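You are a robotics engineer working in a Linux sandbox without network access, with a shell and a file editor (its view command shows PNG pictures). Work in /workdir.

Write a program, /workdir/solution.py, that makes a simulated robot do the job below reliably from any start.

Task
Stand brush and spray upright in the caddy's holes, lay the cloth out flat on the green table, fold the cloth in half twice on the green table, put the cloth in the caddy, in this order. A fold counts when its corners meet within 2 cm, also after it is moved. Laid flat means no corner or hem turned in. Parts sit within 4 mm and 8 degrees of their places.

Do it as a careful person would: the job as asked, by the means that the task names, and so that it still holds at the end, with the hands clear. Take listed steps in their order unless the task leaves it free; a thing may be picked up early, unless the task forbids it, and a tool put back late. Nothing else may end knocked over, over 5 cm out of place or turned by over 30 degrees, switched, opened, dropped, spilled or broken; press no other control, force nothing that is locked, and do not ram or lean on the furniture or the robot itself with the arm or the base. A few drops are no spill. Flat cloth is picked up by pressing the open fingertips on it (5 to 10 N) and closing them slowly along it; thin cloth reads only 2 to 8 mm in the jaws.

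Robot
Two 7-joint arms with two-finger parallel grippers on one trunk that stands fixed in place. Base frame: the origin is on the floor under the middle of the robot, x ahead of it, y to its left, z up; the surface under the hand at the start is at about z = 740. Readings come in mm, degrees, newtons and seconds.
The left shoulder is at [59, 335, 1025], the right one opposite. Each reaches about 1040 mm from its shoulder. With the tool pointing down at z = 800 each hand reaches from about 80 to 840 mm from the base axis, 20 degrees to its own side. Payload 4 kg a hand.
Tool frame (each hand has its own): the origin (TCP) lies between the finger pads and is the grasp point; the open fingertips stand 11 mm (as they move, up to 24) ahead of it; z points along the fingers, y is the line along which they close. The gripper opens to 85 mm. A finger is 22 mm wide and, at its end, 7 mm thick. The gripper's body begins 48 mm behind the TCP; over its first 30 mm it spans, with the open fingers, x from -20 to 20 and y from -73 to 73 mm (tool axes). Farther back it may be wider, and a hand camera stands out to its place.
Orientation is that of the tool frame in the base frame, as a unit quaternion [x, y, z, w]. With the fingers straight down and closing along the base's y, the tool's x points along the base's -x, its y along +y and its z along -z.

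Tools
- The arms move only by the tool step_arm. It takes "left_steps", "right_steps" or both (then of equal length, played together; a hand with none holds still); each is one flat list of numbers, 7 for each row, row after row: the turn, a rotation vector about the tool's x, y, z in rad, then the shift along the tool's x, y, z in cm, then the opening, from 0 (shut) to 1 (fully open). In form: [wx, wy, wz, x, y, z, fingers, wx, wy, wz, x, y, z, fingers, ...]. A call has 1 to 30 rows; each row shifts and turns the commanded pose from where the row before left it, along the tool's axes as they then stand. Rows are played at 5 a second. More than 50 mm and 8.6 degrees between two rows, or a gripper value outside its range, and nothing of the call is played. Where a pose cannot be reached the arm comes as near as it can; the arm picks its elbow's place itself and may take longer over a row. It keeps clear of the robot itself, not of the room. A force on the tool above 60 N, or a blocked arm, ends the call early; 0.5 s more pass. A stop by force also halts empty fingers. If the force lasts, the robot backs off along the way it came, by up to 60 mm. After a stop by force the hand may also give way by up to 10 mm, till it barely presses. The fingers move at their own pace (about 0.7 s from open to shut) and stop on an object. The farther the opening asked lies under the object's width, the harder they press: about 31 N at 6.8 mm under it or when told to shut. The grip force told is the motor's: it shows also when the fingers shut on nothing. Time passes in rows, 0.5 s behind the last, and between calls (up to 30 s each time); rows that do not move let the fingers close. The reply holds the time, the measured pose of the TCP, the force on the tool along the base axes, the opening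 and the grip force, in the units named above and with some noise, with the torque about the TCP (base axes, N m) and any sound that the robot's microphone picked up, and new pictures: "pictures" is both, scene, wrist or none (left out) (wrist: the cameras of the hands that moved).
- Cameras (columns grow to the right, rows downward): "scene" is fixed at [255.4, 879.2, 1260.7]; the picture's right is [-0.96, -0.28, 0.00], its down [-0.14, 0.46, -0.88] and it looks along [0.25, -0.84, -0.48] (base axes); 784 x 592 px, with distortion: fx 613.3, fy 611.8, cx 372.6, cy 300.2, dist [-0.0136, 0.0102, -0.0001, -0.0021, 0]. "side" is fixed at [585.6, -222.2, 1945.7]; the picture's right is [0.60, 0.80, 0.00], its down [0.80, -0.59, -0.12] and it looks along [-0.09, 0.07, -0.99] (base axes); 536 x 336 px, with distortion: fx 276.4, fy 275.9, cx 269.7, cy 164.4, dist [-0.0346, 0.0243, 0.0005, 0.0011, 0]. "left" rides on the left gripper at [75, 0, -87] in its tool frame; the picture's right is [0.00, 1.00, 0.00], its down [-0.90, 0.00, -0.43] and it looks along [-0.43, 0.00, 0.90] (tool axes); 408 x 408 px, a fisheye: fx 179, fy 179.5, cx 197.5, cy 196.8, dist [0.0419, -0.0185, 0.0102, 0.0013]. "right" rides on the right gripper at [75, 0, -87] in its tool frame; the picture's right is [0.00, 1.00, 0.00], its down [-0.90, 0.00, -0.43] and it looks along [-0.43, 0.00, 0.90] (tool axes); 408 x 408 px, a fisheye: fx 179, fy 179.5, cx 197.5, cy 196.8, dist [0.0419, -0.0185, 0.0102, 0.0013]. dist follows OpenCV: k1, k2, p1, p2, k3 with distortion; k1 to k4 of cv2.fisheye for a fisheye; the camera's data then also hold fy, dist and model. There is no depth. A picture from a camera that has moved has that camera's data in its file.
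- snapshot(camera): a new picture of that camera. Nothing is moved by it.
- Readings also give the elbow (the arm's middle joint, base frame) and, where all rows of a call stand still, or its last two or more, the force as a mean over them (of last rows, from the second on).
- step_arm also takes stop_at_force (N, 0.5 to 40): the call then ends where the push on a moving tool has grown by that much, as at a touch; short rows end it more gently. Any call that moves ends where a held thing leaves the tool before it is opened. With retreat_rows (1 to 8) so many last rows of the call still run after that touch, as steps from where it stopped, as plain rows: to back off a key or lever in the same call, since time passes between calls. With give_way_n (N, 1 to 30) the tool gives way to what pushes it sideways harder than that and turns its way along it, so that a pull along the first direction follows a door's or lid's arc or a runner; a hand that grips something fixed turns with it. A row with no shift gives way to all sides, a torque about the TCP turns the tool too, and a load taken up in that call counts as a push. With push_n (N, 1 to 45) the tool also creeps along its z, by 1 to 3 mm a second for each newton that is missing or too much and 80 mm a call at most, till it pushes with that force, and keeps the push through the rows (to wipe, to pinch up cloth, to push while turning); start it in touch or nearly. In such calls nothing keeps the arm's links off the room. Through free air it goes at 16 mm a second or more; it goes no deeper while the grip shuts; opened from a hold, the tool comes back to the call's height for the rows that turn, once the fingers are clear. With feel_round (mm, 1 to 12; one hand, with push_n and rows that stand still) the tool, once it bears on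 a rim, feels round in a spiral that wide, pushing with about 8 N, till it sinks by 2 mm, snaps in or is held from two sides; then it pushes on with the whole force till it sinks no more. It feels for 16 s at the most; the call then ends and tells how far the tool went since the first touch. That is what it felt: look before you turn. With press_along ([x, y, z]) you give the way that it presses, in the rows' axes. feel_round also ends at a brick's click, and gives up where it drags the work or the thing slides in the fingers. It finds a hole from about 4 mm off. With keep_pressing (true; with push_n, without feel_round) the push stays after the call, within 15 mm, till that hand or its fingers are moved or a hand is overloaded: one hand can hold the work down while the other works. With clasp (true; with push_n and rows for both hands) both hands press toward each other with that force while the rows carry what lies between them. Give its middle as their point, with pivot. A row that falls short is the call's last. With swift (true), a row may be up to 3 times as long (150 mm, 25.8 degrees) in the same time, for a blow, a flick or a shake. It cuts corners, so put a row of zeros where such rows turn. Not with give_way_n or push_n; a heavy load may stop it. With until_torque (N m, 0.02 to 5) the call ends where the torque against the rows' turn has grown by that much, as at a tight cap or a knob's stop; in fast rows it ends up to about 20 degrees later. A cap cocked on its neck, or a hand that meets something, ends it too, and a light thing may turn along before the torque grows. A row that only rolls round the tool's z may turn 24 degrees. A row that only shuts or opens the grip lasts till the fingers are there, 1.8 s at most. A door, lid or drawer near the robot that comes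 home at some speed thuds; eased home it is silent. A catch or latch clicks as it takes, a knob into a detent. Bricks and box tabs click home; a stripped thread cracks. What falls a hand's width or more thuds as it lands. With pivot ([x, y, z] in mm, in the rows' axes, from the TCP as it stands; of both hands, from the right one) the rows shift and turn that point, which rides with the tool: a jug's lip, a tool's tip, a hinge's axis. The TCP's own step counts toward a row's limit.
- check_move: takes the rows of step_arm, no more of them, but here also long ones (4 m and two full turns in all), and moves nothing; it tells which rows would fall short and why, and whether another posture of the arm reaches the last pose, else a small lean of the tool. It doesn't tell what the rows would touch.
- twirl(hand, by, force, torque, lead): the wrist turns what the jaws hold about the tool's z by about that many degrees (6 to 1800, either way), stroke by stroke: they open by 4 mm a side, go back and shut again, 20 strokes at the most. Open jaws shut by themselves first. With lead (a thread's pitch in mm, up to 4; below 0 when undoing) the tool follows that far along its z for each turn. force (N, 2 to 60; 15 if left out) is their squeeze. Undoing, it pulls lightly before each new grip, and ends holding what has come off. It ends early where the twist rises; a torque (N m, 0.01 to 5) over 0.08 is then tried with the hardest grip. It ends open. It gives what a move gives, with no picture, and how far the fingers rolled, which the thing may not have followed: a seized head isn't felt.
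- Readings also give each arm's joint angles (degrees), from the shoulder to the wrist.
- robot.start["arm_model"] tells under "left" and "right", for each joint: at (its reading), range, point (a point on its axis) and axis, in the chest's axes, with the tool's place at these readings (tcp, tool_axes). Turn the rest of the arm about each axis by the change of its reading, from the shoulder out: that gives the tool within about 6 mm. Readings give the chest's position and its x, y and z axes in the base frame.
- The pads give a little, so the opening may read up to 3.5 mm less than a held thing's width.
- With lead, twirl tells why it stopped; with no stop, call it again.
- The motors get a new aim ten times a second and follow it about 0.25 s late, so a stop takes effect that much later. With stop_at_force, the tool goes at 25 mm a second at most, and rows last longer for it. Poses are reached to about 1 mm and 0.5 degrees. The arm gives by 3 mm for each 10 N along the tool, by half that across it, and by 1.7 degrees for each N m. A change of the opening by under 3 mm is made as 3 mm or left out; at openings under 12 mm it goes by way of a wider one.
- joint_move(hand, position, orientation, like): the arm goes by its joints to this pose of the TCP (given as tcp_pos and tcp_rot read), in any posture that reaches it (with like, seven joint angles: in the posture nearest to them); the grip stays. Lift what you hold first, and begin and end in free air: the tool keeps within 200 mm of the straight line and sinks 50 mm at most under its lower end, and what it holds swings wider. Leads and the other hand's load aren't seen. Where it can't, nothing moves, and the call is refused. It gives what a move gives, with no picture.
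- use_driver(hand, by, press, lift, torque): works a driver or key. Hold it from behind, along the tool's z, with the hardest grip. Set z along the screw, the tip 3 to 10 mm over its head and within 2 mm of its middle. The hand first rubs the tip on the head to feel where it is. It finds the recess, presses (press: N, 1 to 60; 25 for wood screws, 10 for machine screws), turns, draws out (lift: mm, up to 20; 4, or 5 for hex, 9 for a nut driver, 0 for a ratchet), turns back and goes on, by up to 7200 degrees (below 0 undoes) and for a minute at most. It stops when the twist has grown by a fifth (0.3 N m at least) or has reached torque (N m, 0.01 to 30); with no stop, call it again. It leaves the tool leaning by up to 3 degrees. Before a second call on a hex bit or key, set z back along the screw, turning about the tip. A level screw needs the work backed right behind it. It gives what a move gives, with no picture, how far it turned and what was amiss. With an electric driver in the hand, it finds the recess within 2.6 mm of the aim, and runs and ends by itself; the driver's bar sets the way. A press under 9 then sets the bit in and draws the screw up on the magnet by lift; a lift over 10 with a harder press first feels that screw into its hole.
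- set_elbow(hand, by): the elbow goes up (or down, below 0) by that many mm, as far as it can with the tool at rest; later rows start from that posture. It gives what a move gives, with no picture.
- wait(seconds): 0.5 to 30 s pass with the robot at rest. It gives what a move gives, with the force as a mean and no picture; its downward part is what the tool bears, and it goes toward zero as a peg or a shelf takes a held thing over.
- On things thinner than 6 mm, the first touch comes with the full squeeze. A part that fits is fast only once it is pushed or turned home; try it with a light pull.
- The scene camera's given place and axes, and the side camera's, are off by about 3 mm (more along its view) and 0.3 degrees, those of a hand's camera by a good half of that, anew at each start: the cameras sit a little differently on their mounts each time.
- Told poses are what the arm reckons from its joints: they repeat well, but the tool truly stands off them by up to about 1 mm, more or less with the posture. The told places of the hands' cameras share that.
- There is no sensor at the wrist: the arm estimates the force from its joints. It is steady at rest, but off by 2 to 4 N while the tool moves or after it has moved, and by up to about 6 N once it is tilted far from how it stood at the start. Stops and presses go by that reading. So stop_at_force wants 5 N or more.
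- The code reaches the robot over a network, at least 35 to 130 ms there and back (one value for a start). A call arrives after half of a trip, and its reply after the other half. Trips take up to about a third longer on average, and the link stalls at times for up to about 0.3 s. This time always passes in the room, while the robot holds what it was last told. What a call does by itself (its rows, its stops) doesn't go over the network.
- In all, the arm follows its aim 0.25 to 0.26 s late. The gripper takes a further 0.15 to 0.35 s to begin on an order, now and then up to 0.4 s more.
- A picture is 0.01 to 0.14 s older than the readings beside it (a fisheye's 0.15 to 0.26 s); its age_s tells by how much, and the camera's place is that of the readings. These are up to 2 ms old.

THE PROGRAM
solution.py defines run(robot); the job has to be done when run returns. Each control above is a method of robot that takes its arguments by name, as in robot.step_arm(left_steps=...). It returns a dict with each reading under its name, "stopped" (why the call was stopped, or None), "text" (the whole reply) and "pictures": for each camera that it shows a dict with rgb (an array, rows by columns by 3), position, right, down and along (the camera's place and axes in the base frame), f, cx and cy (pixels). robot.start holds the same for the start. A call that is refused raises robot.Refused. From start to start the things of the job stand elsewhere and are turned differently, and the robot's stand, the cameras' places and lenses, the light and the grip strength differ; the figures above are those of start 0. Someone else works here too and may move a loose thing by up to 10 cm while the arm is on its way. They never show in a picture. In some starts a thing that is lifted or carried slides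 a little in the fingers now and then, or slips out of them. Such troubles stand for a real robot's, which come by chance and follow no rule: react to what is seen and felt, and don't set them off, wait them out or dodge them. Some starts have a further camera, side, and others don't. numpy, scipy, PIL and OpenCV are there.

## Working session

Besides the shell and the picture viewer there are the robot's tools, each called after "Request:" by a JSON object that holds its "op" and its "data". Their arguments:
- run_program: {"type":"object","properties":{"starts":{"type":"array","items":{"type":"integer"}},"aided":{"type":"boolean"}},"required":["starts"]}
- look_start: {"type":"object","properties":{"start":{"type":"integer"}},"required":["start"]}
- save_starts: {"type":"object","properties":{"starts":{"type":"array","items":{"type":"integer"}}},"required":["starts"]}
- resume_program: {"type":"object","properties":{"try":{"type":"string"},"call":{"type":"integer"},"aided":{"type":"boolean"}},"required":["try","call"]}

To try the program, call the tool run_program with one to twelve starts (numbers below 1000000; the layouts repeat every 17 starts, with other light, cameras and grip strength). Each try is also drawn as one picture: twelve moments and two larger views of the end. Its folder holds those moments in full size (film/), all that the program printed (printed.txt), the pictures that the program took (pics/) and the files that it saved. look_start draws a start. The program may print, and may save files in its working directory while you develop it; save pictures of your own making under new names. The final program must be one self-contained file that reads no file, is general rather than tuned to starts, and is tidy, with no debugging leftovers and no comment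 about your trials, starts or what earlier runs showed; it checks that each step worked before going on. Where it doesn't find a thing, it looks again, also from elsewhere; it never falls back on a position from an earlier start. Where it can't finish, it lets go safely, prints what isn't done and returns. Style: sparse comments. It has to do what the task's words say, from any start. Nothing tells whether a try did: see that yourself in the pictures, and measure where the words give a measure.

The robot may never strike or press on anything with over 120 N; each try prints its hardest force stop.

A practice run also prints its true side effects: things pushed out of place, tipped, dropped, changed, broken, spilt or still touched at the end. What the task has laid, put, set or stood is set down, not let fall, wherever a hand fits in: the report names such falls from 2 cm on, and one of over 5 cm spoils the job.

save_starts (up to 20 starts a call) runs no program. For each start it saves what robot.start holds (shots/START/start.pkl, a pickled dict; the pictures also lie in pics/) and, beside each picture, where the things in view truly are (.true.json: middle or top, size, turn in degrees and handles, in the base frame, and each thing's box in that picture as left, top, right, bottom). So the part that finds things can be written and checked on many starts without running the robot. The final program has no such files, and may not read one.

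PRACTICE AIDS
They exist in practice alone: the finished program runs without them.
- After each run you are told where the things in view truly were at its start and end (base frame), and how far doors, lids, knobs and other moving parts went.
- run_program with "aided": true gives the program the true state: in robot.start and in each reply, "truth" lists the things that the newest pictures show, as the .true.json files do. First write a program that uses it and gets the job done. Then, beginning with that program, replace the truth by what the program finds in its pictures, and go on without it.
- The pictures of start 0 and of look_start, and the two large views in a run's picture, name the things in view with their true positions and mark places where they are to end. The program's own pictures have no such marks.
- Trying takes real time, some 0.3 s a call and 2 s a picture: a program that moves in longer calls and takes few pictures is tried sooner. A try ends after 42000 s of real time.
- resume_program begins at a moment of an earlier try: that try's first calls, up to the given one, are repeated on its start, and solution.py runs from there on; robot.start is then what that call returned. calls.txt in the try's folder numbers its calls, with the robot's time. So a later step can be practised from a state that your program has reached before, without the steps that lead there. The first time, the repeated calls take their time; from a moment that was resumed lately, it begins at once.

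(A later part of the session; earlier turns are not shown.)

```bash
cd /workdir/dev; cat base.py motion.py geom.py
```

```text
import math
import numpy as np
import cv2
from scipy import ndimage
from scipy.spatial.transform import Rotation as Rot

HANDS = ("left", "right")
UP = np.array([0.0, 0.0, 1.0])
R_DOWN = np.diag([-1.0, 1.0, -1.0])
TOP = 740.0
SIDE = 315.0


def vec(*a):
    return np.array(a, float)


def unit(v):
    v = np.asarray(v, float)
    return v / (np.linalg.norm(v) + 1e-12)


def norm(v):
    return float(np.linalg.norm(v))


def rot(axis, deg):
    return Rot.from_rotvec(unit(axis) * math.radians(deg)).as_matrix()


def tints(f):
    """Lightness, and by what shares of it green exceeds red and blue."""
    s = f.sum(-1) + 30
    return s, (f[..., 1] - f[..., 0]) / s, (f[..., 1] - f[..., 2]) / s


def balanced(rgb):
    """The picture with the camera's cast taken out, so that the table always has the same green."""
    f = np.array(rgb, np.float32)
    smooth = cv2.GaussianBlur(f, (0, 0), 1.0)
    s, r, b = tints(smooth)
    table = smooth[(r + b > 0.075) & (r + b < 0.19) & (np.abs(r - b) < 0.15) & (s > 150)]
    if len(table) < 500:
        return f
    gain = vec(132, 160, 133) / np.median(table, 0)
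    return np.minimum(f * gain, 255 * gain.min()).astype(np.float32)


class Cam:
    def __init__(self, pic):
        self.rgb = balanced(pic["rgb"])
        self.p = np.array(pic["position"], float)
        u, _, vt = np.linalg.svd(np.array([pic["right"], pic["down"], pic["along"]], float))
        self.R = u @ vt
        self.f = np.array([pic["f"], pic.get("fy", pic["f"])], float)
        self.c = np.array([pic["cx"], pic["cy"]], float)
        self.fish = pic.get("model") == "fisheye"
        self.k = np.zeros(5)
        k = np.ravel(pic.get("dist", []))
        self.k[:len(k)] = k
        self.h, self.w = self.rgb.shape[:2]

    def _bend(self, t):
        k, s = self.k, t * t
        return t * (1 + s * (k[0] + s * (k[1] + s * (k[2] + s * k[3]))))

    def _warp(self, xy):
        k = self.k
        x, y = xy[..., 0], xy[..., 1]
        s = np.minimum(x * x + y * y, 3.0)
        g = 1 + s * (k[0] + s * (k[1] + s * k[4]))
        return np.stack([x * g + 2 * k[2] * x * y + k[3] * (s + 2 * x * x),
                         y * g + k[2] * (s + 2 * y * y) + 2 * k[3] * x * y], -1)

    def project(self, P):
        q = (np.asarray(P, float) - self.p) @ self.R.T
        if self.fish:
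            r = np.hypot(q[..., 0], q[..., 1]) + 1e-9
            xy = q[..., :2] * (self._bend(np.minimum(np.arctan2(r, q[..., 2]), 1.6)) / r)[..., None]
        else:
            xy = self._warp(q[..., :2] / np.maximum(q[..., 2:], 1e-3))
        return xy * self.f + self.c

    def rays(self, uv):
        xy = (np.asarray(uv, float) - self.c) / self.f
        if self.fish:
            r = np.hypot(xy[..., 0], xy[..., 1]) + 1e-9
            grid = np.linspace(0, 1.7, 600)
            t = np.interp(r, self._bend(grid), grid)
            q = np.concatenate([xy * (np.sin(t) / r)[..., None], np.cos(t)[..., None]], -1)
        else:
            g = xy.copy()
            for _ in range(6):
                g += xy - self._warp(g)
            q = np.concatenate([g, np.ones_like(g[..., :1])], -1)
            q /= np.linalg.norm(q, axis=-1, keepdims=True)
        return q @ self.R

    def on_plane(self, uv, z):
        d = self.rays(uv)
        return self.p + d * ((z - self.p[2]) / np.minimum(d[..., 2], -1e-3))[..., None]


SHOULDER = {"left": vec(59, 335), "right": vec(59, -335)}
OUT = {"left": 1, "right": -1}
INWARD = {"left": 270, "right": 90}
REST = {"rows": 2}


def pose_rot(a):
    lean = Rot.from_rotvec(np.radians([a[2], a[1], 0.0])).as_matrix()
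    return rot(UP, a[0]) @ R_DOWN @ lean


def pose_angles(R, near):
    z = R.T @ -UP
    s = math.hypot(z[0], z[1])
    t = math.degrees(math.atan2(s, z[2])) / max(s, 1e-9)
    pitch, roll = -z[0] * t, z[1] * t
    flat = R @ pose_rot((0, pitch, roll)).T
    yaw = math.degrees(math.atan2(flat[1, 0], flat[0, 0]))
    return vec(near + (yaw - near + 180) % 360 - 180, pitch, roll)


def to(p=None, a=None, w=None):
    return {"p": p, "a": a, "w": w}


class Arms:
    def __init__(self, robot):
        self.robot = robot
        self.p, self.R, self.a, self.w = {}, {}, {h: vec(0, 0, 0) for h in HANDS}, {}
        self.read(robot.start)
        for h in HANDS:
            self.w[h] = min(85.0, self.width(h))
            az = self.azimuth(h, self.p[h])
            j7 = self.last[h + "_joint angles"][6] * (1 if h == "left" else -1)
            self.a[h] = pose_angles(self.R[h], az + 180 - j7)

    @staticmethod
    def azimuth(h, p):
        d = p[:2] - SHOULDER[h]
        return math.degrees(math.atan2(d[1], d[0]))

    def read(self, r):
        self.last = r
        for h in HANDS:
            self.p[h] = vec(*r[h + "_tcp_pos"])
            self.R[h] = Rot.from_quat(r[h + "_tcp_rot"]).as_matrix()
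            self.a[h] = pose_angles(self.R[h], self.a[h][0])
        return r

    def width(self, h):
        return self.last[h + "_width"]

    def force(self, h):
        return vec(*self.last[h + "_force"])

    def look(self, name):
        return Cam(self.robot.snapshot(camera=name)["pictures"][name])

    def move(self, *legs, speed=230.0, **opts):
        """Each leg is a dict of hand -> to(...), with optional 'rows' or 'speed'."""
        hands = [h for h in HANDS if any(h in leg for leg in legs)]
        at = {h: (self.p[h], self.a[h], self.w[h]) for h in hands}
        path = {h: [] for h in hands}
        for leg in legs:
            goal, n = {}, leg.get("rows", 1)
            for h in hands:
                t = leg.get(h, to())
                p = at[h][0] if t["p"] is None else np.array(t["p"], float)
                a = at[h][1] if t["a"] is None else np.pad(np.ravel(t["a"]).astype(float), (0, 3))[:3]
                goal[h] = (p, a, at[h][2] if t["w"] is None else t["w"])
                n = max(n, math.ceil(norm(p - at[h][0]) / min(47.0, leg.get("speed", speed) / 5)),
                        math.ceil((norm(a[1:] - at[h][1][1:]) ** 2 * 1.2 + (a[0] - at[h][1][0]) ** 2) ** 0.5 / 7.6))
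            for h in hands:
                for i in range(1, n + 1):
                    path[h].append(tuple(u + (v - u) * i / n for u, v in zip(at[h], goal[h])))
            at = goal
        total = len(path[hands[0]])
        size = math.ceil(total / math.ceil(total / 30))
        prev = {h: (self.p[h], self.R[h]) for h in hands}
        for k in range(0, total, size):
            steps = {}
            for h in hands:
                p0, R0 = prev[h]
                rows = []
                for p, a, w in path[h][k:k + size]:
                    R = pose_rot(a)
                    turn, shift = Rot.from_matrix(R0.T @ R).as_rotvec(), R0.T @ (p - p0) / 10
                    rows += [*turn, *shift, min(1.0, max(0.0, w / 85))]
                    p0, R0 = p, R
                prev[h] = (p0, R0)
                steps[h + "_steps"] = [round(float(x), 5) for x in rows]
            r = self.robot.step_arm(**steps, **opts)
            for h in hands:
                _, self.a[h], self.w[h] = path[h][min(total, k + size) - 1]
            self.read(r)
            if r["stopped"]:
                break
        return r


TIP = 24.0


def P(xy, z):
    return vec(xy[0], xy[1], z)


def heading(d):
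    return math.degrees(math.atan2(d[1], d[0]))


def toward(deg):
    return vec(math.cos(math.radians(deg)), math.sin(math.radians(deg)))


def wrap(deg):
    return (deg + 180) % 360 - 180


def perp(d):
    return vec(-d[1], d[0])


def other(h):
    return "right" if h == "left" else "left"


def leaned(yaw, lean):
    """Angles of a tool whose fingers point along the horizontal vector lean, by its length in degrees."""
    t = pose_rot((yaw, 0, 0)).T @ P(lean, 0)
    return vec(yaw, t[0], -t[1])


def in_reach(h, tip, a):
    z = pose_rot(a)[:, 2]
    d = tip - (310 + TIP) * z - P(SHOULDER[h], 1025)
    L = norm(d)
    if not 265 < L < 715:
        return False
    rise = math.asin(d[2] / L) - math.acos((L * L + 314 ** 2 - 421 ** 2) / (2 * L * 314))
    return P(unit(d[:2]) * math.cos(rise), math.sin(rise)) @ z > math.cos(math.radians(110))


def tip_to(h, tip, yaw, w=None, lean=(0, 0)):
    """Fingertips to a point; the tool leans outward or inward as far as the reach asks for."""
    out = unit(tip[:2] - SHOULDER[h])
    ways = (leaned(yaw, vec(*lean) + out * deg) for deg in sorted(range(-24, 64, 3), key=abs))
    a = next((a for a in ways if in_reach(h, tip, a)), leaned(yaw, vec(*lean)))
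    return to(tip - TIP * pose_rot(a)[:, 2], a, w)


def yaw_margin(h, xy, yaw):
    return 180 - abs(yaw - Arms.azimuth(h, xy) - 180)


def pick_yaw(h, xy, yaw, step=180, then=None, now=None, shun=()):
    """Of the equivalent yaws, one that keeps the camera off the shunned places and the wrist off its ends,
    also after a later (place, turn)."""
    def worth(y):
        m = yaw_margin(h, xy, y)
        if then is not None:
            m = min(m, yaw_margin(h, then[0], y + then[1]))
        blocked = any(norm(xy[:2] - toward(y) * 75 - p) < 60 for p in shun)
        return min(m, 30) - (0 if now is None else abs(y - now) / 20) + m / 100 - 25 * blocked
    return max((yaw % step + step * k for k in range(-360 // step, 720 // step)), key=worth)
```

```bash
cd /workdir/dev; cat shape.py see.py hang.py
```

```text
def plan_grid(box, z, res):
    X, Y = np.meshgrid(np.arange(box[0], box[1], res), np.arange(box[2], box[3], res), indexing="ij")
    return np.stack([X, Y, np.full(X.shape, z)], -1)


def plan_view(cam, box, z, res=1.0):
    uv = cam.project(plan_grid(box, z, res)).astype(np.float32)
    return cv2.remap(cam.rgb, uv[..., 0], uv[..., 1], cv2.INTER_LINEAR)


def blueness(f):
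    s = f.sum(-1) + 30
    return np.minimum((f[..., 2] - f[..., 1]) / s, (f[..., 2] - f[..., 0]) / s - 0.04)


def disc(r):
    return cv2.getStructuringElement(cv2.MORPH_ELLIPSE, (2 * r + 1, 2 * r + 1))


def fit_line(q):
    m = q.mean(0)
    d = np.linalg.eigh(np.cov((q - m).T))[1][:, 1]
    return m, d * (1 if d @ (q[-1] - q[0]) >= 0 else -1)


def cross_lines(a, b):
    return a[0] + a[1] * np.linalg.solve(np.array([a[1], -b[1]]).T, b[0] - a[0])[0]


class Corner:
    def __init__(self, c, seen, i):
        n = len(c)
        self.i, self.sides, self.runs, lines = i, [], [], []
        for sg in (1, -1):
            q = c[(i + sg * np.arange(5, min(310, n // 2))) % n]
            k = 12
            while k + 4 <= len(q):
                m, d = fit_line(q[:k + 4])
                if np.abs((q[:k + 4] - m) @ perp(d)).max() > 1.3 + k / 60:
                    break
                k += 4
            lines.append(fit_line(q[:min(k, 45)]))
            self.sides.append(lines[-1][1])
            self.runs.append(k + 5)
        self.angle = math.degrees(math.acos(np.clip(self.sides[0] @ self.sides[1], -1, 1)))
        self.tip, self.blunt = c[i], 8.0
        if 25 < self.angle < 150:
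            x = cross_lines(*lines)
            self.blunt = float(np.linalg.norm(c[(i + np.arange(-8, 9)) % n] - x, axis=1).min())
            if self.blunt < 7:
                self.tip = x
        self.inward = unit(perp(self.sides[0]) - perp(self.sides[1]) + self.sides[0] + self.sides[1])
        self.seen = bool(seen[(i + np.arange(-25, 26)) % n].all())
        self.worth = (math.exp(-((self.angle - 89) / 16) ** 2) * min(1, min(self.runs) / 55) ** 1.5
                      * (0.7 + 0.3 * min(1, max(self.runs) / 80)) / (1 + (self.blunt / 5.5) ** 4) * self.seen)


class Shape:
    """The cloth's outline on the table's plane, with its corners."""

    def __init__(self, cam, box, z):
        self.origin = vec(box[0], box[2])
        self.image = cv2.GaussianBlur(plan_view(cam, box, z), (0, 0), 1.0)
        blue = blueness(self.image) > 0.048
        mask = cv2.morphologyEx(blue.astype(np.uint8), cv2.MORPH_CLOSE, disc(1))
        found = cv2.findContours(mask, cv2.RETR_EXTERNAL, cv2.CHAIN_APPROX_NONE)[0]
        best = max(found, key=cv2.contourArea, default=None)
        self.area = 0.0 if best is None else cv2.contourArea(best)
        self.corners, self.whole = [], False
        if self.area < 600:
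            self.area = 0.0
            return
        self.mask = cv2.drawContours(np.zeros_like(mask), [best], -1, 1, -1)
        c = best[:, 0, ::-1].astype(float)
        if np.sum(c[:, 0] * np.roll(c[:, 1], -1) - c[:, 1] * np.roll(c[:, 0], -1)) < 0:
            c = c[::-1]
        c = sum(np.roll(c, k, 0) for k in (-1, 0, 1)) / 3
        c = np.r_[c, c[:1]]
        s = np.r_[0, np.cumsum(np.linalg.norm(np.diff(c, axis=0), axis=1))]
        c = np.stack([np.interp(np.arange(0, s[-1]), s, c[:, k]) for k in (0, 1)], -1)
        light = self.image.sum(-1)
        hidden = (light < 0.3 * np.median(light[light > 90])) & (cv2.dilate(self.mask, disc(2)) == 0)
        hidden[[0, -1]] = hidden[:, [0, -1]] = True
        hidden = cv2.dilate(hidden.astype(np.uint8), disc(9))
        seen = hidden[tuple(np.round(c).astype(int).T)] == 0
        self.whole = bool(seen.all())
        self.c = c = c + self.origin
        self.centre = np.argwhere(self.mask).mean(0) + self.origin
        a, b = np.roll(c, -12, 0) - c, np.roll(c, 12, 0) - c
        inner = np.degrees(np.arctan2(a[:, 0] * b[:, 1] - a[:, 1] * b[:, 0], (a * b).sum(1))) % 360
        least = np.min([np.roll(inner, k) for k in range(-9, 10)], 0)
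        self.corners = [Corner(c, seen, i) for i in np.flatnonzero((inner == least) & (inner < 145))]

    def covers(self, pts):
        k = np.round(np.asarray(pts) - self.origin).astype(int).reshape(-1, 2)
        inside = ((k >= 0) & (k < self.mask.shape)).all(1)
        return np.where(inside, self.mask[tuple(np.clip(k, 0, np.array(self.mask.shape) - 1).T)], 0)

    def footing(self, xy, yaw, width):
        """The smaller share of a fingertip that would stand on cloth."""
        d = toward(yaw)
        along = np.arange(-10, 11, 2.0)[:, None] * d
        return min(self.covers(xy + along + perp(d) * s * (width / 2 + 3.5)).mean() for s in (1, -1))

    def rim(self, xy, inward):
        """Where a line through a point near the outline enters the cloth."""
        line = xy + np.arange(-20, 25, 0.5)[:, None] * inward
        return line[np.argmax(self.covers(line))]

    def beyond(self, earlier, around):
        """The area near a place that lies outside an earlier outline."""
        if not self.area:
            return math.inf
        outside = np.argwhere(self.mask > cv2.dilate(earlier.mask, disc(11))) + self.origin
        return int((np.linalg.norm(outside - around, axis=1) < 190).sum())

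    def middle_lines(self):
        corners = self.quad()[0]
        middles = (corners + np.roll(corners, 1, 0)) / 2
        return [(middles[k], middles[k - 2]) for k in range(4)]

    def diagonals(self):
        """The ways out to the corners of the smallest box round it, counterclockwise."""
        box = cv2.boxPoints(cv2.minAreaRect(self.c.astype(np.float32))).astype(float)
        box = box[np.argsort([heading(p - box.mean(0)) for p in box])]
        return [unit(unit(box[k] - box[k - 1]) + unit(box[k] - box[k - 3])) for k in range(4)]

    def quad(self):
        """The four outermost corners, counterclockwise, and how far the outline strays from their sides."""
        pts = []
        for out in self.diagonals():
            p = self.c[np.argmax(self.c @ out)]
            near = self.c[np.linalg.norm(self.c - p, axis=1) < 22]
            boxed = sum(d * (near @ d).max() for d in (unit(out + perp(out)), unit(out - perp(out))))
            pts.append(next((q.tip for q in self.corners if norm(q.tip - p) < 8 and q.angle < 108 and q.blunt < 7), boxed))
        pts = np.array(pts)
        poly = pts.astype(np.float32)
        stray = max(abs(cv2.pointPolygonTest(poly, (float(x), float(y)), True)) for x, y in self.c[::3])
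        return pts, stray

    def blunt_corners(self):
        """For each corner: the middle of its outermost part, the way out, and the length missing from a square tip."""
        found = []
        for out in self.diagonals():
            depth = self.c @ out
            across = self.c[depth > depth.max() - 12] @ perp(out)
            found.append((out * depth.max() + perp(out) * (across.max() + across.min()) / 2, out, np.ptp(across) / 2 - 14))
        return found

    def chords(self):
        """From rim to rim along the hems and through the middle: the end, the way out, the start. Each comes both ways."""
        corners, found = self.quad()[0], []
        for k in (0, 1):
            a, b, c, d = np.roll(corners, k, 0)
            for t in (0.06, 0.5, 0.94):
                p, q = a + (d - a) * t, b + (c - b) * t
                line = p + np.arange(-40, norm(q - p) + 40)[:, None] * unit(q - p)
                line = line[self.covers(line) > 0]
                if len(line) > 1:
                    found += [(line[-1], unit(q - p), line[0]), (line[0], unit(p - q), line[-1])]
        return found


# ---------------------------------------------------------------- seeing the solid things

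def ramp(x, lo, hi):
    return np.clip((x - lo) / (hi - lo), 0, 1)


def climb(worth, x, steps, rounds):
    """Coordinate search with steps that halve."""
    x, best = np.array(x, float), worth(x)
    for k in range(rounds):
        for _ in range(6):
            start = best
            for move in np.r_[np.diag(steps), -np.diag(steps)] / 2 ** k:
                value = worth(x + move)
                if value > best:
                    x, best = x + move, value
            if best == start:
                break
    return x, best


class Sight:
    """A picture sorted into colours."""

    def __init__(self, cam, gripping=False):
        self.cam = cam
        f = cv2.GaussianBlur(cam.rgb, (0, 0), 0.7)
        s, r, b = tints(f)
        self.green = ramp(r, 0.02, 0.045) * ramp(b, 0, 0.025) * ramp(f[..., 0], 40, 85)
        self.white = ramp(r, 0.045, 0.025) * ramp(np.abs(r) + np.abs(b), 0.1, 0.06) * ramp(f[..., 0], 90, 130)
        teal = ramp(r, 0.08, 0.18) * ramp(r * s, 25, 45) * ramp(b, -0.05, -0.02) * ramp(b, 0.11, 0.08)
        black = ramp(f[..., 1], 105, 55) * ramp(r * s, 45, 30) * ramp(b * s, -15, -5)
        brown = ramp(r, 0, -0.04) * ramp(r, -0.2, -0.15) * ramp(b, 0.01, 0.03) * ramp(s, 420, 360)
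        self.gain = {"white": self.white - self.green, "teal": teal - self.green - 0.3 * self.white,
                     "black": black - self.green - self.white, "brown": brown - self.green - self.white}
        self.bare = ramp(blueness(f), 0.06, 0.03)
        if cam.fish and not gripping:
            u, v = ((np.arange(n) - c) / cam.f[0] for n, c in zip((cam.w, cam.h), cam.c))
            fingers = ((v[:, None] > 0.09) & (np.abs(u) > 0.29)) | (v[:, None] > 0.5)
            for gain in self.gain.values():
                gain[fingers & (gain > 0)] = 0

    def plan(self, layer, box, z, res):
        uv = self.cam.project(plan_grid(box, z, res)).astype(np.float32)
        return cv2.remap(layer, uv[..., 0], uv[..., 1], cv2.INTER_LINEAR)

    def spots(self, colour, z):
        """Where the patches of a colour would lie at a height, the largest first."""
        _, _, stats, centres = cv2.connectedComponentsWithStats((self.gain[colour] > 0.5).astype(np.uint8))
        order = [k for k in np.argsort(-stats[:, 4]) if k and stats[k, 4] > 8]
        return self.cam.on_plane(centres[order], z)[:, :2]

    def match(self, solids, fine=4):
        """The number of pixels that bear out these convex solids, and the number that they cover where no cloth is."""
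        solids = sorted(solids, key=lambda s: -norm(s[0].mean(0) - self.cam.p))
        shapes = [self.cam.project(pts) for pts, _ in solids]
        lo = np.clip(np.concatenate(shapes).min(0), 0, (self.cam.w, self.cam.h)).astype(int)
        hi = np.clip(np.concatenate(shapes).max(0) + 2, 0, (self.cam.w, self.cam.h)).astype(int)
        if (hi <= lo).any():
            return 0.0, 0.0
        drawn = np.zeros((hi - lo)[::-1] * fine, np.uint8)
        for k, uv in enumerate(shapes, 1):
            corners = np.round(((uv - lo + 0.5) * fine - 0.5) * 16).astype(np.int32)
            cv2.fillConvexPoly(drawn, cv2.convexHull(corners), k, shift=4)
        good = whole = 0.0
        for k, (_, colour) in enumerate(solids, 1):
            if colour:
                cover = cv2.resize((drawn == k).astype(np.uint8) * 255, tuple(map(int, hi - lo)), interpolation=cv2.INTER_AREA) / 255
                good += float((cover * self.gain[colour][lo[1]:hi[1], lo[0]:hi[0]]).sum())
                whole += float((cover * self.bare[lo[1]:hi[1], lo[0]:hi[0]]).sum())
        return good, whole


def borne_out(sights, solids):
    return sum(s.match(solids)[0] for s in sights)


def share_seen(sights, solids):
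    return max(good / (whole + 1.0) for good, whole in (s.match(solids) for s in sights))


def find_table(sights):
    """Near, far, right and left edge of the green top."""
    box, res = (100, 1150, -750, 750), 4
    green = np.max([s.plan(s.green, box, TOP, res) for s in sights], 0) > 0.6
    green = cv2.morphologyEx(green.astype(np.uint8), cv2.MORPH_OPEN, disc(2))
    n, labels, stats, _ = cv2.connectedComponentsWithStats(green)
    if n < 2 or stats[1:, 4].max() * res ** 2 < 2 * SIDE ** 2:
        return None
    green = labels == 1 + np.argmax(stats[1:, 4])
    xs, ys = (np.flatnonzero(n > 0.3 * n.max()) * res for n in (green.sum(1), green.sum(0)))
    return box[0] + int(xs[0]), box[0] + int(xs[-1]), box[2] + int(ys[0]), box[2] + int(ys[-1])


class Caddy:
    """A square tray with a block on one side, in which are the two holes."""
    HALF, WALL, FLOOR, BLOCK, REACH, APART = 107.5, 22.0, 4.0, 34.0, 132.5, 40.0

    def __init__(self, x, y, yaw):
        self.centre, self.yaw = vec(x, y), yaw

    def at(self, ahead, left):
        d = toward(self.yaw)
        return self.centre + d * ahead + perp(d) * left

    def hole(self, side):
        return self.at(self.REACH, side * self.APART)

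    def room(self, xy):
        """How far a place lies outside the tray; below 0 within it."""
        d = toward(self.yaw)
        return max(abs((xy - self.centre) @ d), abs((xy - self.centre) @ perp(d))) - self.HALF

    def solids(self):
        boxes = ((-self.HALF, self.HALF, self.HALF, self.WALL), (self.HALF, self.HALF + 50, 75, self.BLOCK))
        return [(np.array([P(self.at(a, b), TOP + z) for a in np.linspace(a0, a1, 4) for b in np.linspace(-w, w, 4) for z in (0, top)]),
                 "white") for a0, a1, w, top in boxes]

    def refit(self, sight):
        x, _ = climb(lambda x: sight.match(Caddy(*x).solids(), 2)[0], (*self.centre, self.yaw), (6, 6, 3), 4)
        return Caddy(*x)

    @staticmethod
    def find(sight, box):
        white = ndimage.binary_fill_holes(sight.plan(sight.white, box, TOP + 20, 3) > 0.5)
        white = cv2.morphologyEx(white.astype(np.uint8), cv2.MORPH_OPEN, disc(6))
        guesses = []
        for c in cv2.findContours(white, cv2.RETR_EXTERNAL, cv2.CHAIN_APPROX_SIMPLE)[0]:
            if cv2.contourArea(c) * 9 > 15000:
                xy, _, yaw = cv2.minAreaRect((c[:, 0, ::-1] * 3 + vec(box[0], box[2])).astype(np.float32))
                guesses += [Caddy(*(xy - 25 * toward(a)), wrap(a)).refit(sight) for a in yaw + 90 * np.arange(4)]
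        best = max(guesses, key=lambda c: share_seen([sight], c.solids()), default=None)
        return best if best and share_seen([sight], best.solids()) > 0.7 else None


def find_hole(cam, near, radii):
    """Middle, radius and clearness of the round dark hole near a place on the caddy's block."""
    res, span = 0.5, max(radii) + 11
    box = (near[0] - span, near[0] + span, near[1] - span, near[1] + span)
    light = cv2.GaussianBlur(np.log(plan_view(cam, box, TOP + Caddy.BLOCK, res).sum(-1) + 30), (0, 0), 1.0)
    best = None
    for radius in radii:
        n = int(radius / res) + 5
        out = np.hypot(*np.mgrid[-n:n + 1, -n:n + 1]) * res - radius
        inner, outer = np.exp(-(out + 1) ** 2), np.exp(-(out - 1) ** 2)
        edge = cv2.matchTemplate(light, (outer / outer.sum() - inner / inner.sum()).astype(np.float32), cv2.TM_CCORR)
        edge = cv2.resize(edge, None, fx=5, fy=5, interpolation=cv2.INTER_CUBIC)
        k = np.array(np.unravel_index(edge.argmax(), edge.shape))
        if best is None or edge.max() > best[2]:
            best = (near - span + ((k - 2) / 5 + n) * res, radius, float(edge.max()))
    return best


class Item:
    """A round thing, as sections (from, radius, to, radius, colour) along its axis."""

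    def __init__(self, name, bore, grip, heel, mark, sections):
        self.name, self.bore, self.grip, self.heel, self.mark, self.sections = name, bore, grip, heel, mark, sections
        self.radius, self.length = sections[0][1], sections[-1][2]

    def solids(self, foot, axis=UP, sunk=0):
        u = unit(np.cross(axis, vec(0.3, 0.5, 0.4)))
        turn = np.linspace(0, 2 * math.pi, 20, endpoint=False)[:, None]
        ring = np.cos(turn) * u + np.sin(turn) * np.cross(axis, u)
        return [(np.r_[foot + axis * max(a, sunk) + ring * ra, foot + axis * b + ring * rb], colour)
                for a, ra, b, rb, colour in self.sections]

    def pose(self, x):
        """Foot and axis: (x, y) stands for upright, (x, y, heading) for lying with its middle there."""
        if len(x) == 2:
            return P(x, TOP), UP
        axis = P(toward(x[2]), 0)
        return P(x, TOP + self.radius) - axis * self.length / 2, axis

    def refit(self, sights, x):
        return climb(lambda x: borne_out(sights, self.solids(*self.pose(x))), x, (4, 4, 10)[:len(x)], 5)

    def foot_seen(self, cam, guess):
        """Where the foot is, from the edge of the lower end against a lighter ground."""
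        red = cv2.GaussianBlur(cam.rgb[..., 0].copy(), (0, 0), 0.6)
        spread = math.acos(self.radius / norm((cam.p - guess)[:2]))
        turn = math.radians(heading(cam.p - guess)) + spread * np.r_[np.linspace(-1, 1, 25), [-1, 1] * 5]
        out = np.stack([np.cos(turn), np.sin(turn), 0 * turn], -1)
        rim = out * self.radius + np.r_[np.full(25, self.heel), np.linspace(5, 28, 10)][:, None] * UP

        def edge(xy):
            uv = cam.project(P(xy, guess[2]) + np.array([rim + out, rim - out]))
            outside, inside = ndimage.map_coordinates(red, [uv[..., 1], uv[..., 0]], order=1)
            return (outside - inside).mean()
        start = max((guess[:2] + (x, y) for x in range(-9, 10) for y in range(-9, 10)), key=edge)
        return P(climb(edge, start, (0.5, 0.5), 3)[0], guess[2])

    def slip_seen(self, sight, foot, hinge):
        """How far a held thing has slid down, and tilted about the fingers' line, from where its foot should be."""
        def share(x):
            axis = rot(hinge, x[1]) @ UP
            return share_seen([sight], self.solids(foot + UP * self.grip - axis * (self.grip + x[0]), axis))
        return climb(share, (0, 0), (6, 4), 4)

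    def find(self, sights, within):
        colour, height = self.mark
        upright = [xy for s in sights for xy in [p for p in s.spots(colour, TOP + height) if within(p)][:3]]
        lying = [(*(xy - toward(a) * (height - self.length / 2)), a) for s in sights
                 for xy in [p for p in s.spots(colour, TOP + self.radius) if within(p)][:3] for a in range(0, 360, 20)]
        fits = [self.refit(sights, max(guesses, key=lambda x: borne_out(sights, self.solids(*self.pose(x)))))
                for guesses in (upright, lying) if guesses]
        x = max((fit for fit in fits if within(fit[0][:2])), key=lambda fit: fit[1], default=[None])[0]
        return x if x is not None and share_seen(sights, self.solids(*self.pose(x))) > 0.45 else None


BRUSH = Item("brush", bore=13.0, grip=80.0, heel=0.0, mark=("brown", 103),
             sections=[(0, 12, 70, 12, "black"), (70, 12, 82, 12, None), (82, 11, 105, 16, "brown"), (105, 16, 115, 9, "brown")])
SPRAY = Item("spray", bore=17.0, grip=67.0, heel=4.0, mark=("teal", 42),
             sections=[(0, 17, 76, 17, "teal"), (76, 17, 83, 11, "teal"), (83, 11, 112, 11, "white")])


def hanging_tips(cam, top):
    """The lowest tips of the cloth that hangs from top, on the upright plane through top that faces the camera."""
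    side = perp(unit((top - cam.p)[:2]))
    S, Z = np.meshgrid(np.arange(-140.0, 140), np.arange(top[2] - 40, TOP - 40, -1))
    pts = np.concatenate([top[:2] + S[..., None] * side, Z[..., None]], -1)
    uv = cam.project(pts).astype(np.float32)
    f = cv2.GaussianBlur(cv2.remap(cam.rgb, uv[..., 0], uv[..., 1], cv2.INTER_LINEAR), (0, 0), 1.2)
    r, g, b = np.moveaxis(f, -1, 0)
    blue = (blueness(f) > 0.055) & (g - r > 0.4 * (b - r)) & (b > 45)
    labels, n = ndimage.label(cv2.morphologyEx(blue.astype(np.uint8), cv2.MORPH_OPEN, disc(1)))
    sizes = np.bincount(labels.ravel())[1:]
    if not n or sizes.max() < 500:
        return []
    mask = labels == 1 + np.argmax(sizes)
    pale = ((b - r) / (r + g + b + 30) > 0.06) & (b > g) & (b > 70)
    mask = ndimage.binary_dilation(mask, np.array([[0, 0, 0], [0, 1, 0], [1, 1, 1]]), 45, pale)
    depth = np.where(mask.any(0), len(mask) - 1 - np.argmax(mask[::-1], 0), -1)
    tips = {}
    for c in np.argsort(-depth, kind="stable"):
        near = np.arange(max(0, c - 20), min(len(depth), c + 21))
        if depth[c] >= max(depth[near].max(), depth.max() - 45) and all(abs(c - k) > 20 for k in tips):
            tips[c] = pts[depth[c], int(near[depth[near] >= depth[c] - 3].mean())]
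    SHOW.append((f, mask, [(c, depth[c]) for c in tips]))  #D
    return list(tips.values())


def lowest_tip(views, top):
    """The lowest tip that two views, each a camera's place and the tips it sees, agree on."""
    (p, ps), (q, qs) = views
    found = []
    for u in (tip - p for tip in ps):
        for v in (tip - q for tip in qs):
            s, t = np.linalg.lstsq(np.array([u[:2], -v[:2]]).T, (q - p)[:2], rcond=None)[0]
            tip, higher = sorted((p + s * u, q + t * v), key=lambda x: x[2])
            if higher[2] - tip[2] < 45 and norm((tip - top)[:2]) < 130 and tip[2] > TOP + 60:
                found.append((higher[2] + 0.5 * (higher[2] - tip[2]) + 0.1 * norm((tip - top)[:2]), tip))
    return min(found, key=lambda x: x[0], default=[0, None])[1]
```

```bash
cd /workdir/dev; cat dbg.py hands.py items.py
```

```text
import time as _time, pickle as _pickle, os as _os
_LOG = open("log.txt", "a")
_N = [0]
SHOW = []
_T0 = _time.time()
try:
    K = int(_os.getcwd().split("start")[-1].split("_")[0])
except ValueError:
    K = 0
np.set_printoptions(precision=1, suppress=True, linewidth=200)


def log(*a):
    print(*[("%.2f" % x if isinstance(x, float) else x) for x in a], file=_LOG, flush=True)


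def T(rb, name):
    return rb.things.get(name) or {"top": [0, 0, 0], "centre": [0, 0, 0], "tilt": None}


def true_item(rb, item):
    t = T(rb, "dusting brush" if item.name == "brush" else "screen spray")
    return t["centre"], t["tilt"]


class Spy:
    def __init__(self, robot):
        self._r, self.start, self.Refused = robot, robot.start, robot.Refused
        self.n, self.t, self.things = 0, 0, {}
        self.learn(robot.start)

    def learn(self, r):
        for t in (r.get("truth") or []):
            if "centre" in t or t["name"] != "caddy":
                self.things[t["name"]] = t
        self.cloth = self.things.get("cloth")

    def __getattr__(self, name):
        f = getattr(self._r, name)

        def call(**k):
            r = f(**k)
            self.n += 1
            self.t = r.get("time", self.t)
            if name == "snapshot":
                self.learn(r)
            elif name != "check_move":
                extra = [l for l in r["text"].split("\n") if not l.startswith(("left_", "right_", "chest", "time")) and "joints allow" not in l]
                hs = [h for h in HANDS if h + "_steps" in k or k.get("hand") == h]
                log(f"  #{self.n} t={self.t}", {a: b for a, b in k.items() if not a.endswith("steps")} or "",
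                    *[f"| {h[0]} {r[h+'_tcp_pos']} F{r[h+'_force']} w{r[h+'_width']} g{r[h+'_grasp_force']} j{[round(j) for j in r[h+'_joint angles']]}" for h in hs], *[e[:220] for e in extra])
            return r
        return call


def peek(job, tag, cam="scene"):
    job.robot.snapshot(camera=cam)
    t = job.robot.cloth
    if t:
        log("   peek", tag, job.robot.n, [[round(x, 1) for x in c] for c in t["own_corners"]], "top", t["top_z"], "tip", job.tip("right"))


def note(job, tag, s=None, marks=(), lines=()):
    rb = job.robot
    t = rb.cloth
    _N[0] += 1
    log(f"== {_N[0]:02d} {tag} call={rb.n} t={rb.t} real={_time.time()-_T0:.0f}", "" if not t else f"true {[[round(x) for x in c] for c in t['own_corners']]} top {t['top_z']} open {t['lies_open']}")
    if SHOW:
        ims = []
        for f, m, tips in SHOW:
            im = np.ascontiguousarray(np.clip(f, 0, 255).astype(np.uint8)[..., ::-1])
            cv2.drawContours(im, cv2.findContours(m.astype(np.uint8), cv2.RETR_EXTERNAL, cv2.CHAIN_APPROX_NONE)[0], -1, (0, 255, 255), 1)
            for c in tips:
                cv2.circle(im, (int(c[0]), int(c[1])), 5, (0, 0, 255), 1)
            ims.append(im)
        cv2.imwrite(f"{_N[0]:02d}_{tag}.png", np.hstack(ims))
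        SHOW.clear()
    if s is not None:
        im = np.ascontiguousarray(np.clip(s.image * 1.2, 0, 255).astype(np.uint8)[..., ::-1])
        px = lambda p: tuple(int(round(x)) for x in (np.array(p[:2]) - s.origin)[::-1])
        if s.area:
            for q in s.corners:
                cv2.circle(im, px(q.tip), 4, (0, 0, 255) if q.worth > 0.5 else (0, 200, 255) if q.worth > 0.15 else (128, 128, 128), 1)
            log("     area %.3f whole %s" % (s.area / 9e4, s.whole), *[f"[{q.tip} a{q.angle:.0f} r{q.runs} b{q.blunt:.1f} w{q.worth:.2f}]" for q in s.corners if q.worth > 0.1])
        for c in (t["own_corners"] if t else []):
            cv2.drawMarker(im, px(c), (255, 255, 255), cv2.MARKER_CROSS, 7)
        for a, b, c in lines:
            cv2.circle(im, px(a), 6, (255, 0, 255), 2)
            cv2.arrowedLine(im, px(b), px(c), (255, 0, 255), 2)
        for g, y in marks:
            d = toward(y[0])
            for sg in (1, -1):
                cv2.line(im, px(g + perp(d) * sg * 17 - d * 11), px(g + perp(d) * sg * 17 + d * 11), (255, 0, 255), 3)
        cv2.imwrite(f"{_N[0]:02d}_{tag}.png", im[::-1, ::-1])


# ---------------------------------------------------------------- what all steps share

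class Trouble(Exception):
    pass


class Bench(Arms):
    """The robot at its table."""
    caddy = None

    def tip(self, h):
        return self.p[h] + TIP * self.R[h][:, 2]

    def holds(self, h):
        return self.w[h] == 0 and self.width(h) > 0.5

    def on_table(self, xy, margin=0):
        return self.near + margin < xy[0] < self.far - margin and self.right + margin < xy[1] < self.left - margin

    def park(self, h):
        at = vec(400, self.mid + OUT[h] * 330, TOP + 300)
        return to(at, vec(pick_yaw(h, at, 180 + OUT[h] * 60, now=self.a[h][0]), 0, 0))

    def camera_over(self, h, xy, height, yaw):
        return tip_to(h, P(xy + toward(yaw) * 75, TOP + height - 87 - TIP), yaw, 85)

    def rise(self, hands, height):
        low = {h: to(P(self.p[h], TOP + height)) for h in hands if self.p[h][2] < TOP + height - 10}
        return [low] if low else []

    def raise_elbows(self):
        for h in HANDS:
            if abs(self.last[h + "_joint angles"][2]) > 15:
                self.read(self.robot.set_elbow(hand=h, by=200))

    def untangle(self, h):
        """Bring an empty arm whose wrist has flipped or whose elbow has sunk back to its plain posture."""
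        joints = self.last[h + "_joint angles"]
        if joints[5] < 0 or abs(joints[2]) > 50:
            self.move(*self.rise([h], 110), {h: self.park(h)})
            try:
                reply = self.robot.joint_move(hand=h, position=self.p[h].tolist(), like=[5 * OUT[h], 10, 0, 100, 0, 70, -90],
                                              orientation=Rot.from_matrix(pose_rot((INWARD[h], 0, 0))).as_quat().tolist())
            except self.robot.Refused:
                return
            self.a[h] = vec(INWARD[h], 0, 0)
            self.read(reply)

    def look_around(self, turn=0):
        """Pictures of the whole table, from other places at each turn."""
        x, y = ((530, 0), (620, 60), (440, -50))[turn % 3]
        self.move(*self.rise(HANDS, 220), {"left": self.camera_over("left", vec(x - 30, y + 200), 470, 270),
                                           "right": self.camera_over("right", vec(x, y - 320), 470, 90)}, REST)
        self.sights = [Sight(self.look(name)) for name in ("right", "left", "scene")]

    def find_caddy(self, sights, again=False):
        """Finds the caddy anew, or with again only where it seems moved; gives the picture that shows it."""
        for sight in sights:
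            if again and share_seen([sight], self.caddy.solids()) > 0.85:
                return sight
            caddy = self.caddy and self.caddy.refit(sight)
            if not caddy or share_seen([sight], caddy.solids()) < 0.8:
                caddy = Caddy.find(sight, (self.near, self.far, self.right, self.left))
            if caddy:
                self.caddy, self.mid = caddy, max(0, caddy.centre[1] + Caddy.HALF + 215)
                return sight

    def find_fixtures(self):
        for turn in range(3):
            self.look_around(turn)
            edges = find_table(self.sights[:2])
            if edges:
                self.near, self.far, self.right, self.left = edges
                sight = self.find_caddy(self.sights[:2])
                if sight:
                    break
        else:
            raise Trouble("the table or the caddy is not to be seen")
        bores = {side: find_hole(sight.cam, self.caddy.hole(side), np.arange(11, 20, 0.5))[1] for side in (1, -1)}
        narrow = min(bores, key=bores.get)
        self.side = {BRUSH: narrow, SPRAY: -narrow}
        log("table", edges, "caddy", self.caddy.centre, self.caddy.yaw, bores, "true", T(self.robot, "green table")["top"], T(self.robot, "caddy")["centre"])  #D


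# ---------------------------------------------------------------- brush and spray

CARRY = 48.0


def gap_to_line(p, a, b):
    return norm(a + (b - a) * np.clip((p - a) @ (b - a) / (norm(b - a) ** 2 + 1e-9), 0, 1) - p)


class ItemWork(Bench):
    def locate(self, item):
        for turn in range(4):
            x = item.find(self.sights, self.on_table) if self.sights else None
            if x is not None:
                return x
            self.look_around(turn)
        raise Trouble(f"the {item.name} is not to be seen")

    def neighbours(self, item):
        return [x[:2] for k, x in self.places.items() if k is not item]

    def setting_yaw(self, h, item):
        yaw = self.caddy.yaw + 90 * self.side[item]
        return pick_yaw(h, self.caddy.hole(self.side[item]), yaw, 360)

    def stance(self, h, item, xy):
        """Yaw and lean for taking an upright thing from above, clear of its neighbour."""
        def worth(a):
            d = toward(a[0])
            room = min([max(abs((n - xy) @ d) - 20 - a[1], abs((n - xy) @ perp(d)) - 65) for n in self.neighbours(item)] + [45])
            return room - a[1] - abs(a[0] - self.setting_yaw(h, item)) / 20
        ways = [vec(yaw, lean, 0) for yaw in range(0, 360, 10) for lean in range(0, 41, 8) if yaw_margin(h, xy, yaw) > 25
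                and all(in_reach(h, P(xy, TOP + z), (yaw, lean, 0)) for z in (50, 145))]
        if not ways:
            raise Trouble(f"the {item.name} is out of reach")
        return max(ways, key=worth)

    def close_look(self, h, item, x, pose):
        """Hover over a thing till it is seen where it was expected; pose gives the hand's angles for a place."""
        for _ in range(4):
            a = pose(x)
            self.move(*self.rise([h], 170), {h: to(P(x, TOP + 170), a, 85)}, REST)
            self.sights = [Sight(self.look(h))]
            seen = item.find(self.sights, self.on_table)
            log("   hover", item.name, x, "->", seen, "true", true_item(self.robot, item))  #D
            if seen is None or len(seen) != len(x):
                return None
            x, moved = seen, norm(seen[:2] - x[:2])
            if moved < 15:
                return x

    def take(self, h, item, xy):
        """Grip an upright thing; gives where its foot is in the tool's frame, as the camera sees it."""
        xy = self.close_look(h, item, xy, lambda xy: self.stance(h, item, xy))
        if xy is None:
            return None
        a, wide = self.a[h].round(), 2 * item.radius + 28
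        self.move({h: to(P(xy, TOP + 150), a, wide)})
        stopped = self.move({h: to(P(xy, TOP + item.grip), a)}, stop_at_force=9)["stopped"]
        sight = Sight(self.look(h), gripping=True)
        seen = item.foot_seen(sight.cam, P(xy, TOP))[:2]
        log("   at grip", xy, "->", seen, share_seen([sight], item.solids(P(seen, TOP))), "true", true_item(self.robot, item))  #D
        if not stopped and norm(seen - xy) < 7 and share_seen([sight], item.solids(P(seen, TOP))) > 0.5:
            self.move({h: to(w=2 * item.radius + 4)}, {h: to(w=2 * item.radius - 9), "rows": 2})
            if self.grips(h, item):
                sight = Sight(self.look(h), gripping=True)
                seen = item.foot_seen(sight.cam, P(self.p[h], TOP))
                log("   gripped", self.p[h], "->", seen, "true", true_item(self.robot, item))  #D
                self.seating = item.slip_seen(sight, seen, self.R[h][:, 1])[0]
                return self.R[h].T @ (seen - self.p[h])
        self.move({h: to(w=wide)}, {"rows": 2}, *self.rise([h], 170))

    def grips(self, h, item):
        return self.w[h] < 2 * item.radius and -5 < self.width(h) - 2 * item.radius < 10

    def carry(self, h, item, xy, a):
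        """Take the held thing to a place, low over the table and round its neighbour."""
        here, z = self.p[h][:2], TOP + CARRY + item.grip
        routes = [[xy]] + [[n + toward(k) * 100, xy] for n in self.neighbours(item) for k in range(0, 360, 20)]

        def cost(route):
            legs = list(zip([here] + route, route))
            room = min([gap_to_line(n, *leg) for n in self.neighbours(item) for leg in legs] + [66])
            return sum(norm(q - p) for p, q in legs) - 20 * room + 500 * (not self.on_table(route[0], 20))
        route = min(routes, key=cost)
        turns = [self.a[h] + (a - self.a[h]) * (k + 1) / len(route) for k in range(len(route))]
        self.move({h: to(P(here, z))}, *[{h: to(P(p, z), turn)} for p, turn in zip(route, turns)], REST, speed=150)
        return self.grips(h, item)

    def has_slipped(self, h, item, foot, sight):
        seating, share = item.slip_seen(sight, self.p[h] + self.R[h] @ foot, self.R[h][:, 1])
        log("   slip", seating - self.seating, share, true_item(self.robot, item))  #D
        return share < 0.45 or (np.abs(seating - self.seating) > (11, 9)).any()

    def sight_hole(self, h, item, foot):
        """Carry the thing beside its hole and find the hole from straight above."""
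        lean, side = round(self.a[h][1]), self.side[item]
        for _ in range(4):
            hole, yaw = self.caddy.hole(side), self.setting_yaw(h, item)
            if not self.carry(h, item, hole + toward(yaw) * 56, vec(yaw, lean, 0)):
                return None
            sight = Sight(self.look(h), gripping=True)
            if self.has_slipped(h, item, foot, sight):
                return None
            if not self.find_caddy([sight]):
                self.find_caddy([Sight(self.look(name)) for name in (other(h), "scene")])
            elif norm(self.caddy.hole(side) - hole) < 12:
                xy, _, clearness = find_hole(sight.cam, self.caddy.hole(side), item.bore + np.arange(-0.75, 0.8, 0.25))
                log("   hole", hole, "->", xy, float(_), clearness, "true", vec(*T(self.robot, "caddy")["centre"][:2]) + vec(107.5, 40 * self.side[item]), true_item(self.robot, item))  #D
                if clearness > 0.2:
                    return xy
        return None

    def seat(self, h, item, hole, foot):
        """Lower the thing into the hole; where it lands on the rim, lift it and try beside."""
        floor, d = TOP + Caddy.FLOOR, toward(self.a[h][0])

        def shift(xy, z):
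            return {h: to(P(xy, z) - self.R[h] @ foot)}

        def now():
            return self.p[h] + self.R[h] @ foot
        self.move(shift(hole, TOP + CARRY), REST, speed=120)
        beside = sorted(((1.5 * i, 1.7 * (j + i % 2 / 2)) for i in range(-3, 4) for j in range(-2, 2)),
                        key=lambda p: math.hypot(p[0], 1.3 * p[1]))
        aim = hole
        for ahead, left in beside[1:16]:
            self.move(shift(aim, floor - 3), stop_at_force=6)
            log("   seat height", now()[2] - floor, "at", now()[:2] - hole)  #D
            if now()[2] < floor + 22 or not self.grips(h, item):
                break
            self.move(shift(hole + d * ahead + perp(d) * left, now()[2] + 4))
            aim = now()
        return now()[2] < floor + 22 and self.grips(h, item)

    def set_down(self, h, item, foot, a):
        """Stand the held thing on a free part of the table and let it go."""
        def shift(z):
            return {h: to(P(spot, TOP + z) - pose_rot(a) @ foot, a)}
        spots = [vec(x, self.mid + y) for x in (640, 690) for y in (-60, -130, 10)]
        spot = max(spots, key=lambda p: min([norm(p - n) for n in self.neighbours(item)] + [150]))
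        self.move(*self.rise([h], 240), {other(h): to(vec(300, OUT[other(h)] * 420, TOP + 360))})
        self.move(shift(160), shift(55), speed=150)
        if self.grips(h, item):
            self.move(shift(-8), stop_at_force=6)
        clear = self.p[h] - self.R[h][:, 2] * 60
        self.move({h: to(w=85)}, {"rows": 3}, {h: to(clear)}, {h: to(P(clear, TOP + 230))}, speed=150)

    def stand_up(self, h, item, x):
        """Take a lying thing across its middle, turn it upright and stand it on the table."""
        def pose(x):
            return vec(pick_yaw(h, x[:2], x[2] + 180, 360), -20, 0)
        x = self.close_look(h, item, x, pose)
        if x is None:
            return
        a, (foot, axis) = pose(x), item.pose(x)
        tip = P(foot + axis * 62, TOP + 7)
        self.move({h: to(tip + UP * 30 - TIP * pose_rot(a)[:, 2], a, 2 * item.radius + 26)})
        self.move({h: to(tip - TIP * pose_rot(a)[:, 2], a)}, stop_at_force=9)
        self.move({h: to(w=2 * item.radius - 9)}, {"rows": 3})
        if self.grips(h, item):
            self.set_down(h, item, self.R[h].T @ (foot - self.p[h]), vec(205, 70, 0))

    def in_hole(self, item, sights):
        solids = item.solids(P(self.caddy.hole(self.side[item]), TOP + Caddy.FLOOR), sunk=Caddy.BLOCK - Caddy.FLOOR)
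        log("   in hole?", item.name, share_seen(sights, solids), true_item(self.robot, item))  #D
        return share_seen(sights, solids) > 0.28

    def stand_in_hole(self, item, h="right"):
        for _ in range(6):
            x = self.places[item] = self.locate(item)
            note(self, item.name)  #D
            if len(x) == 3:
                self.stand_up(h, item, x)
            else:
                foot = self.take(h, item, x)
                hole = None if foot is None else self.sight_hole(h, item, foot)
                if hole is not None and self.seat(h, item, hole, foot):
                    self.move({h: to(w=2 * item.radius + 16)}, {"rows": 2}, *self.rise([h], 180), {h: to(w=85)}, REST, speed=150)
                    sights = [Sight(self.look(h))]
                    self.find_caddy(sights)
                    if self.in_hole(item, sights):
                        self.places[item] = hole
                        return
                elif self.grips(h, item):
                    self.set_down(h, item, foot, self.a[h].copy())
            self.sights = []
        raise Trouble(f"the {item.name} does not stand in its hole")
```

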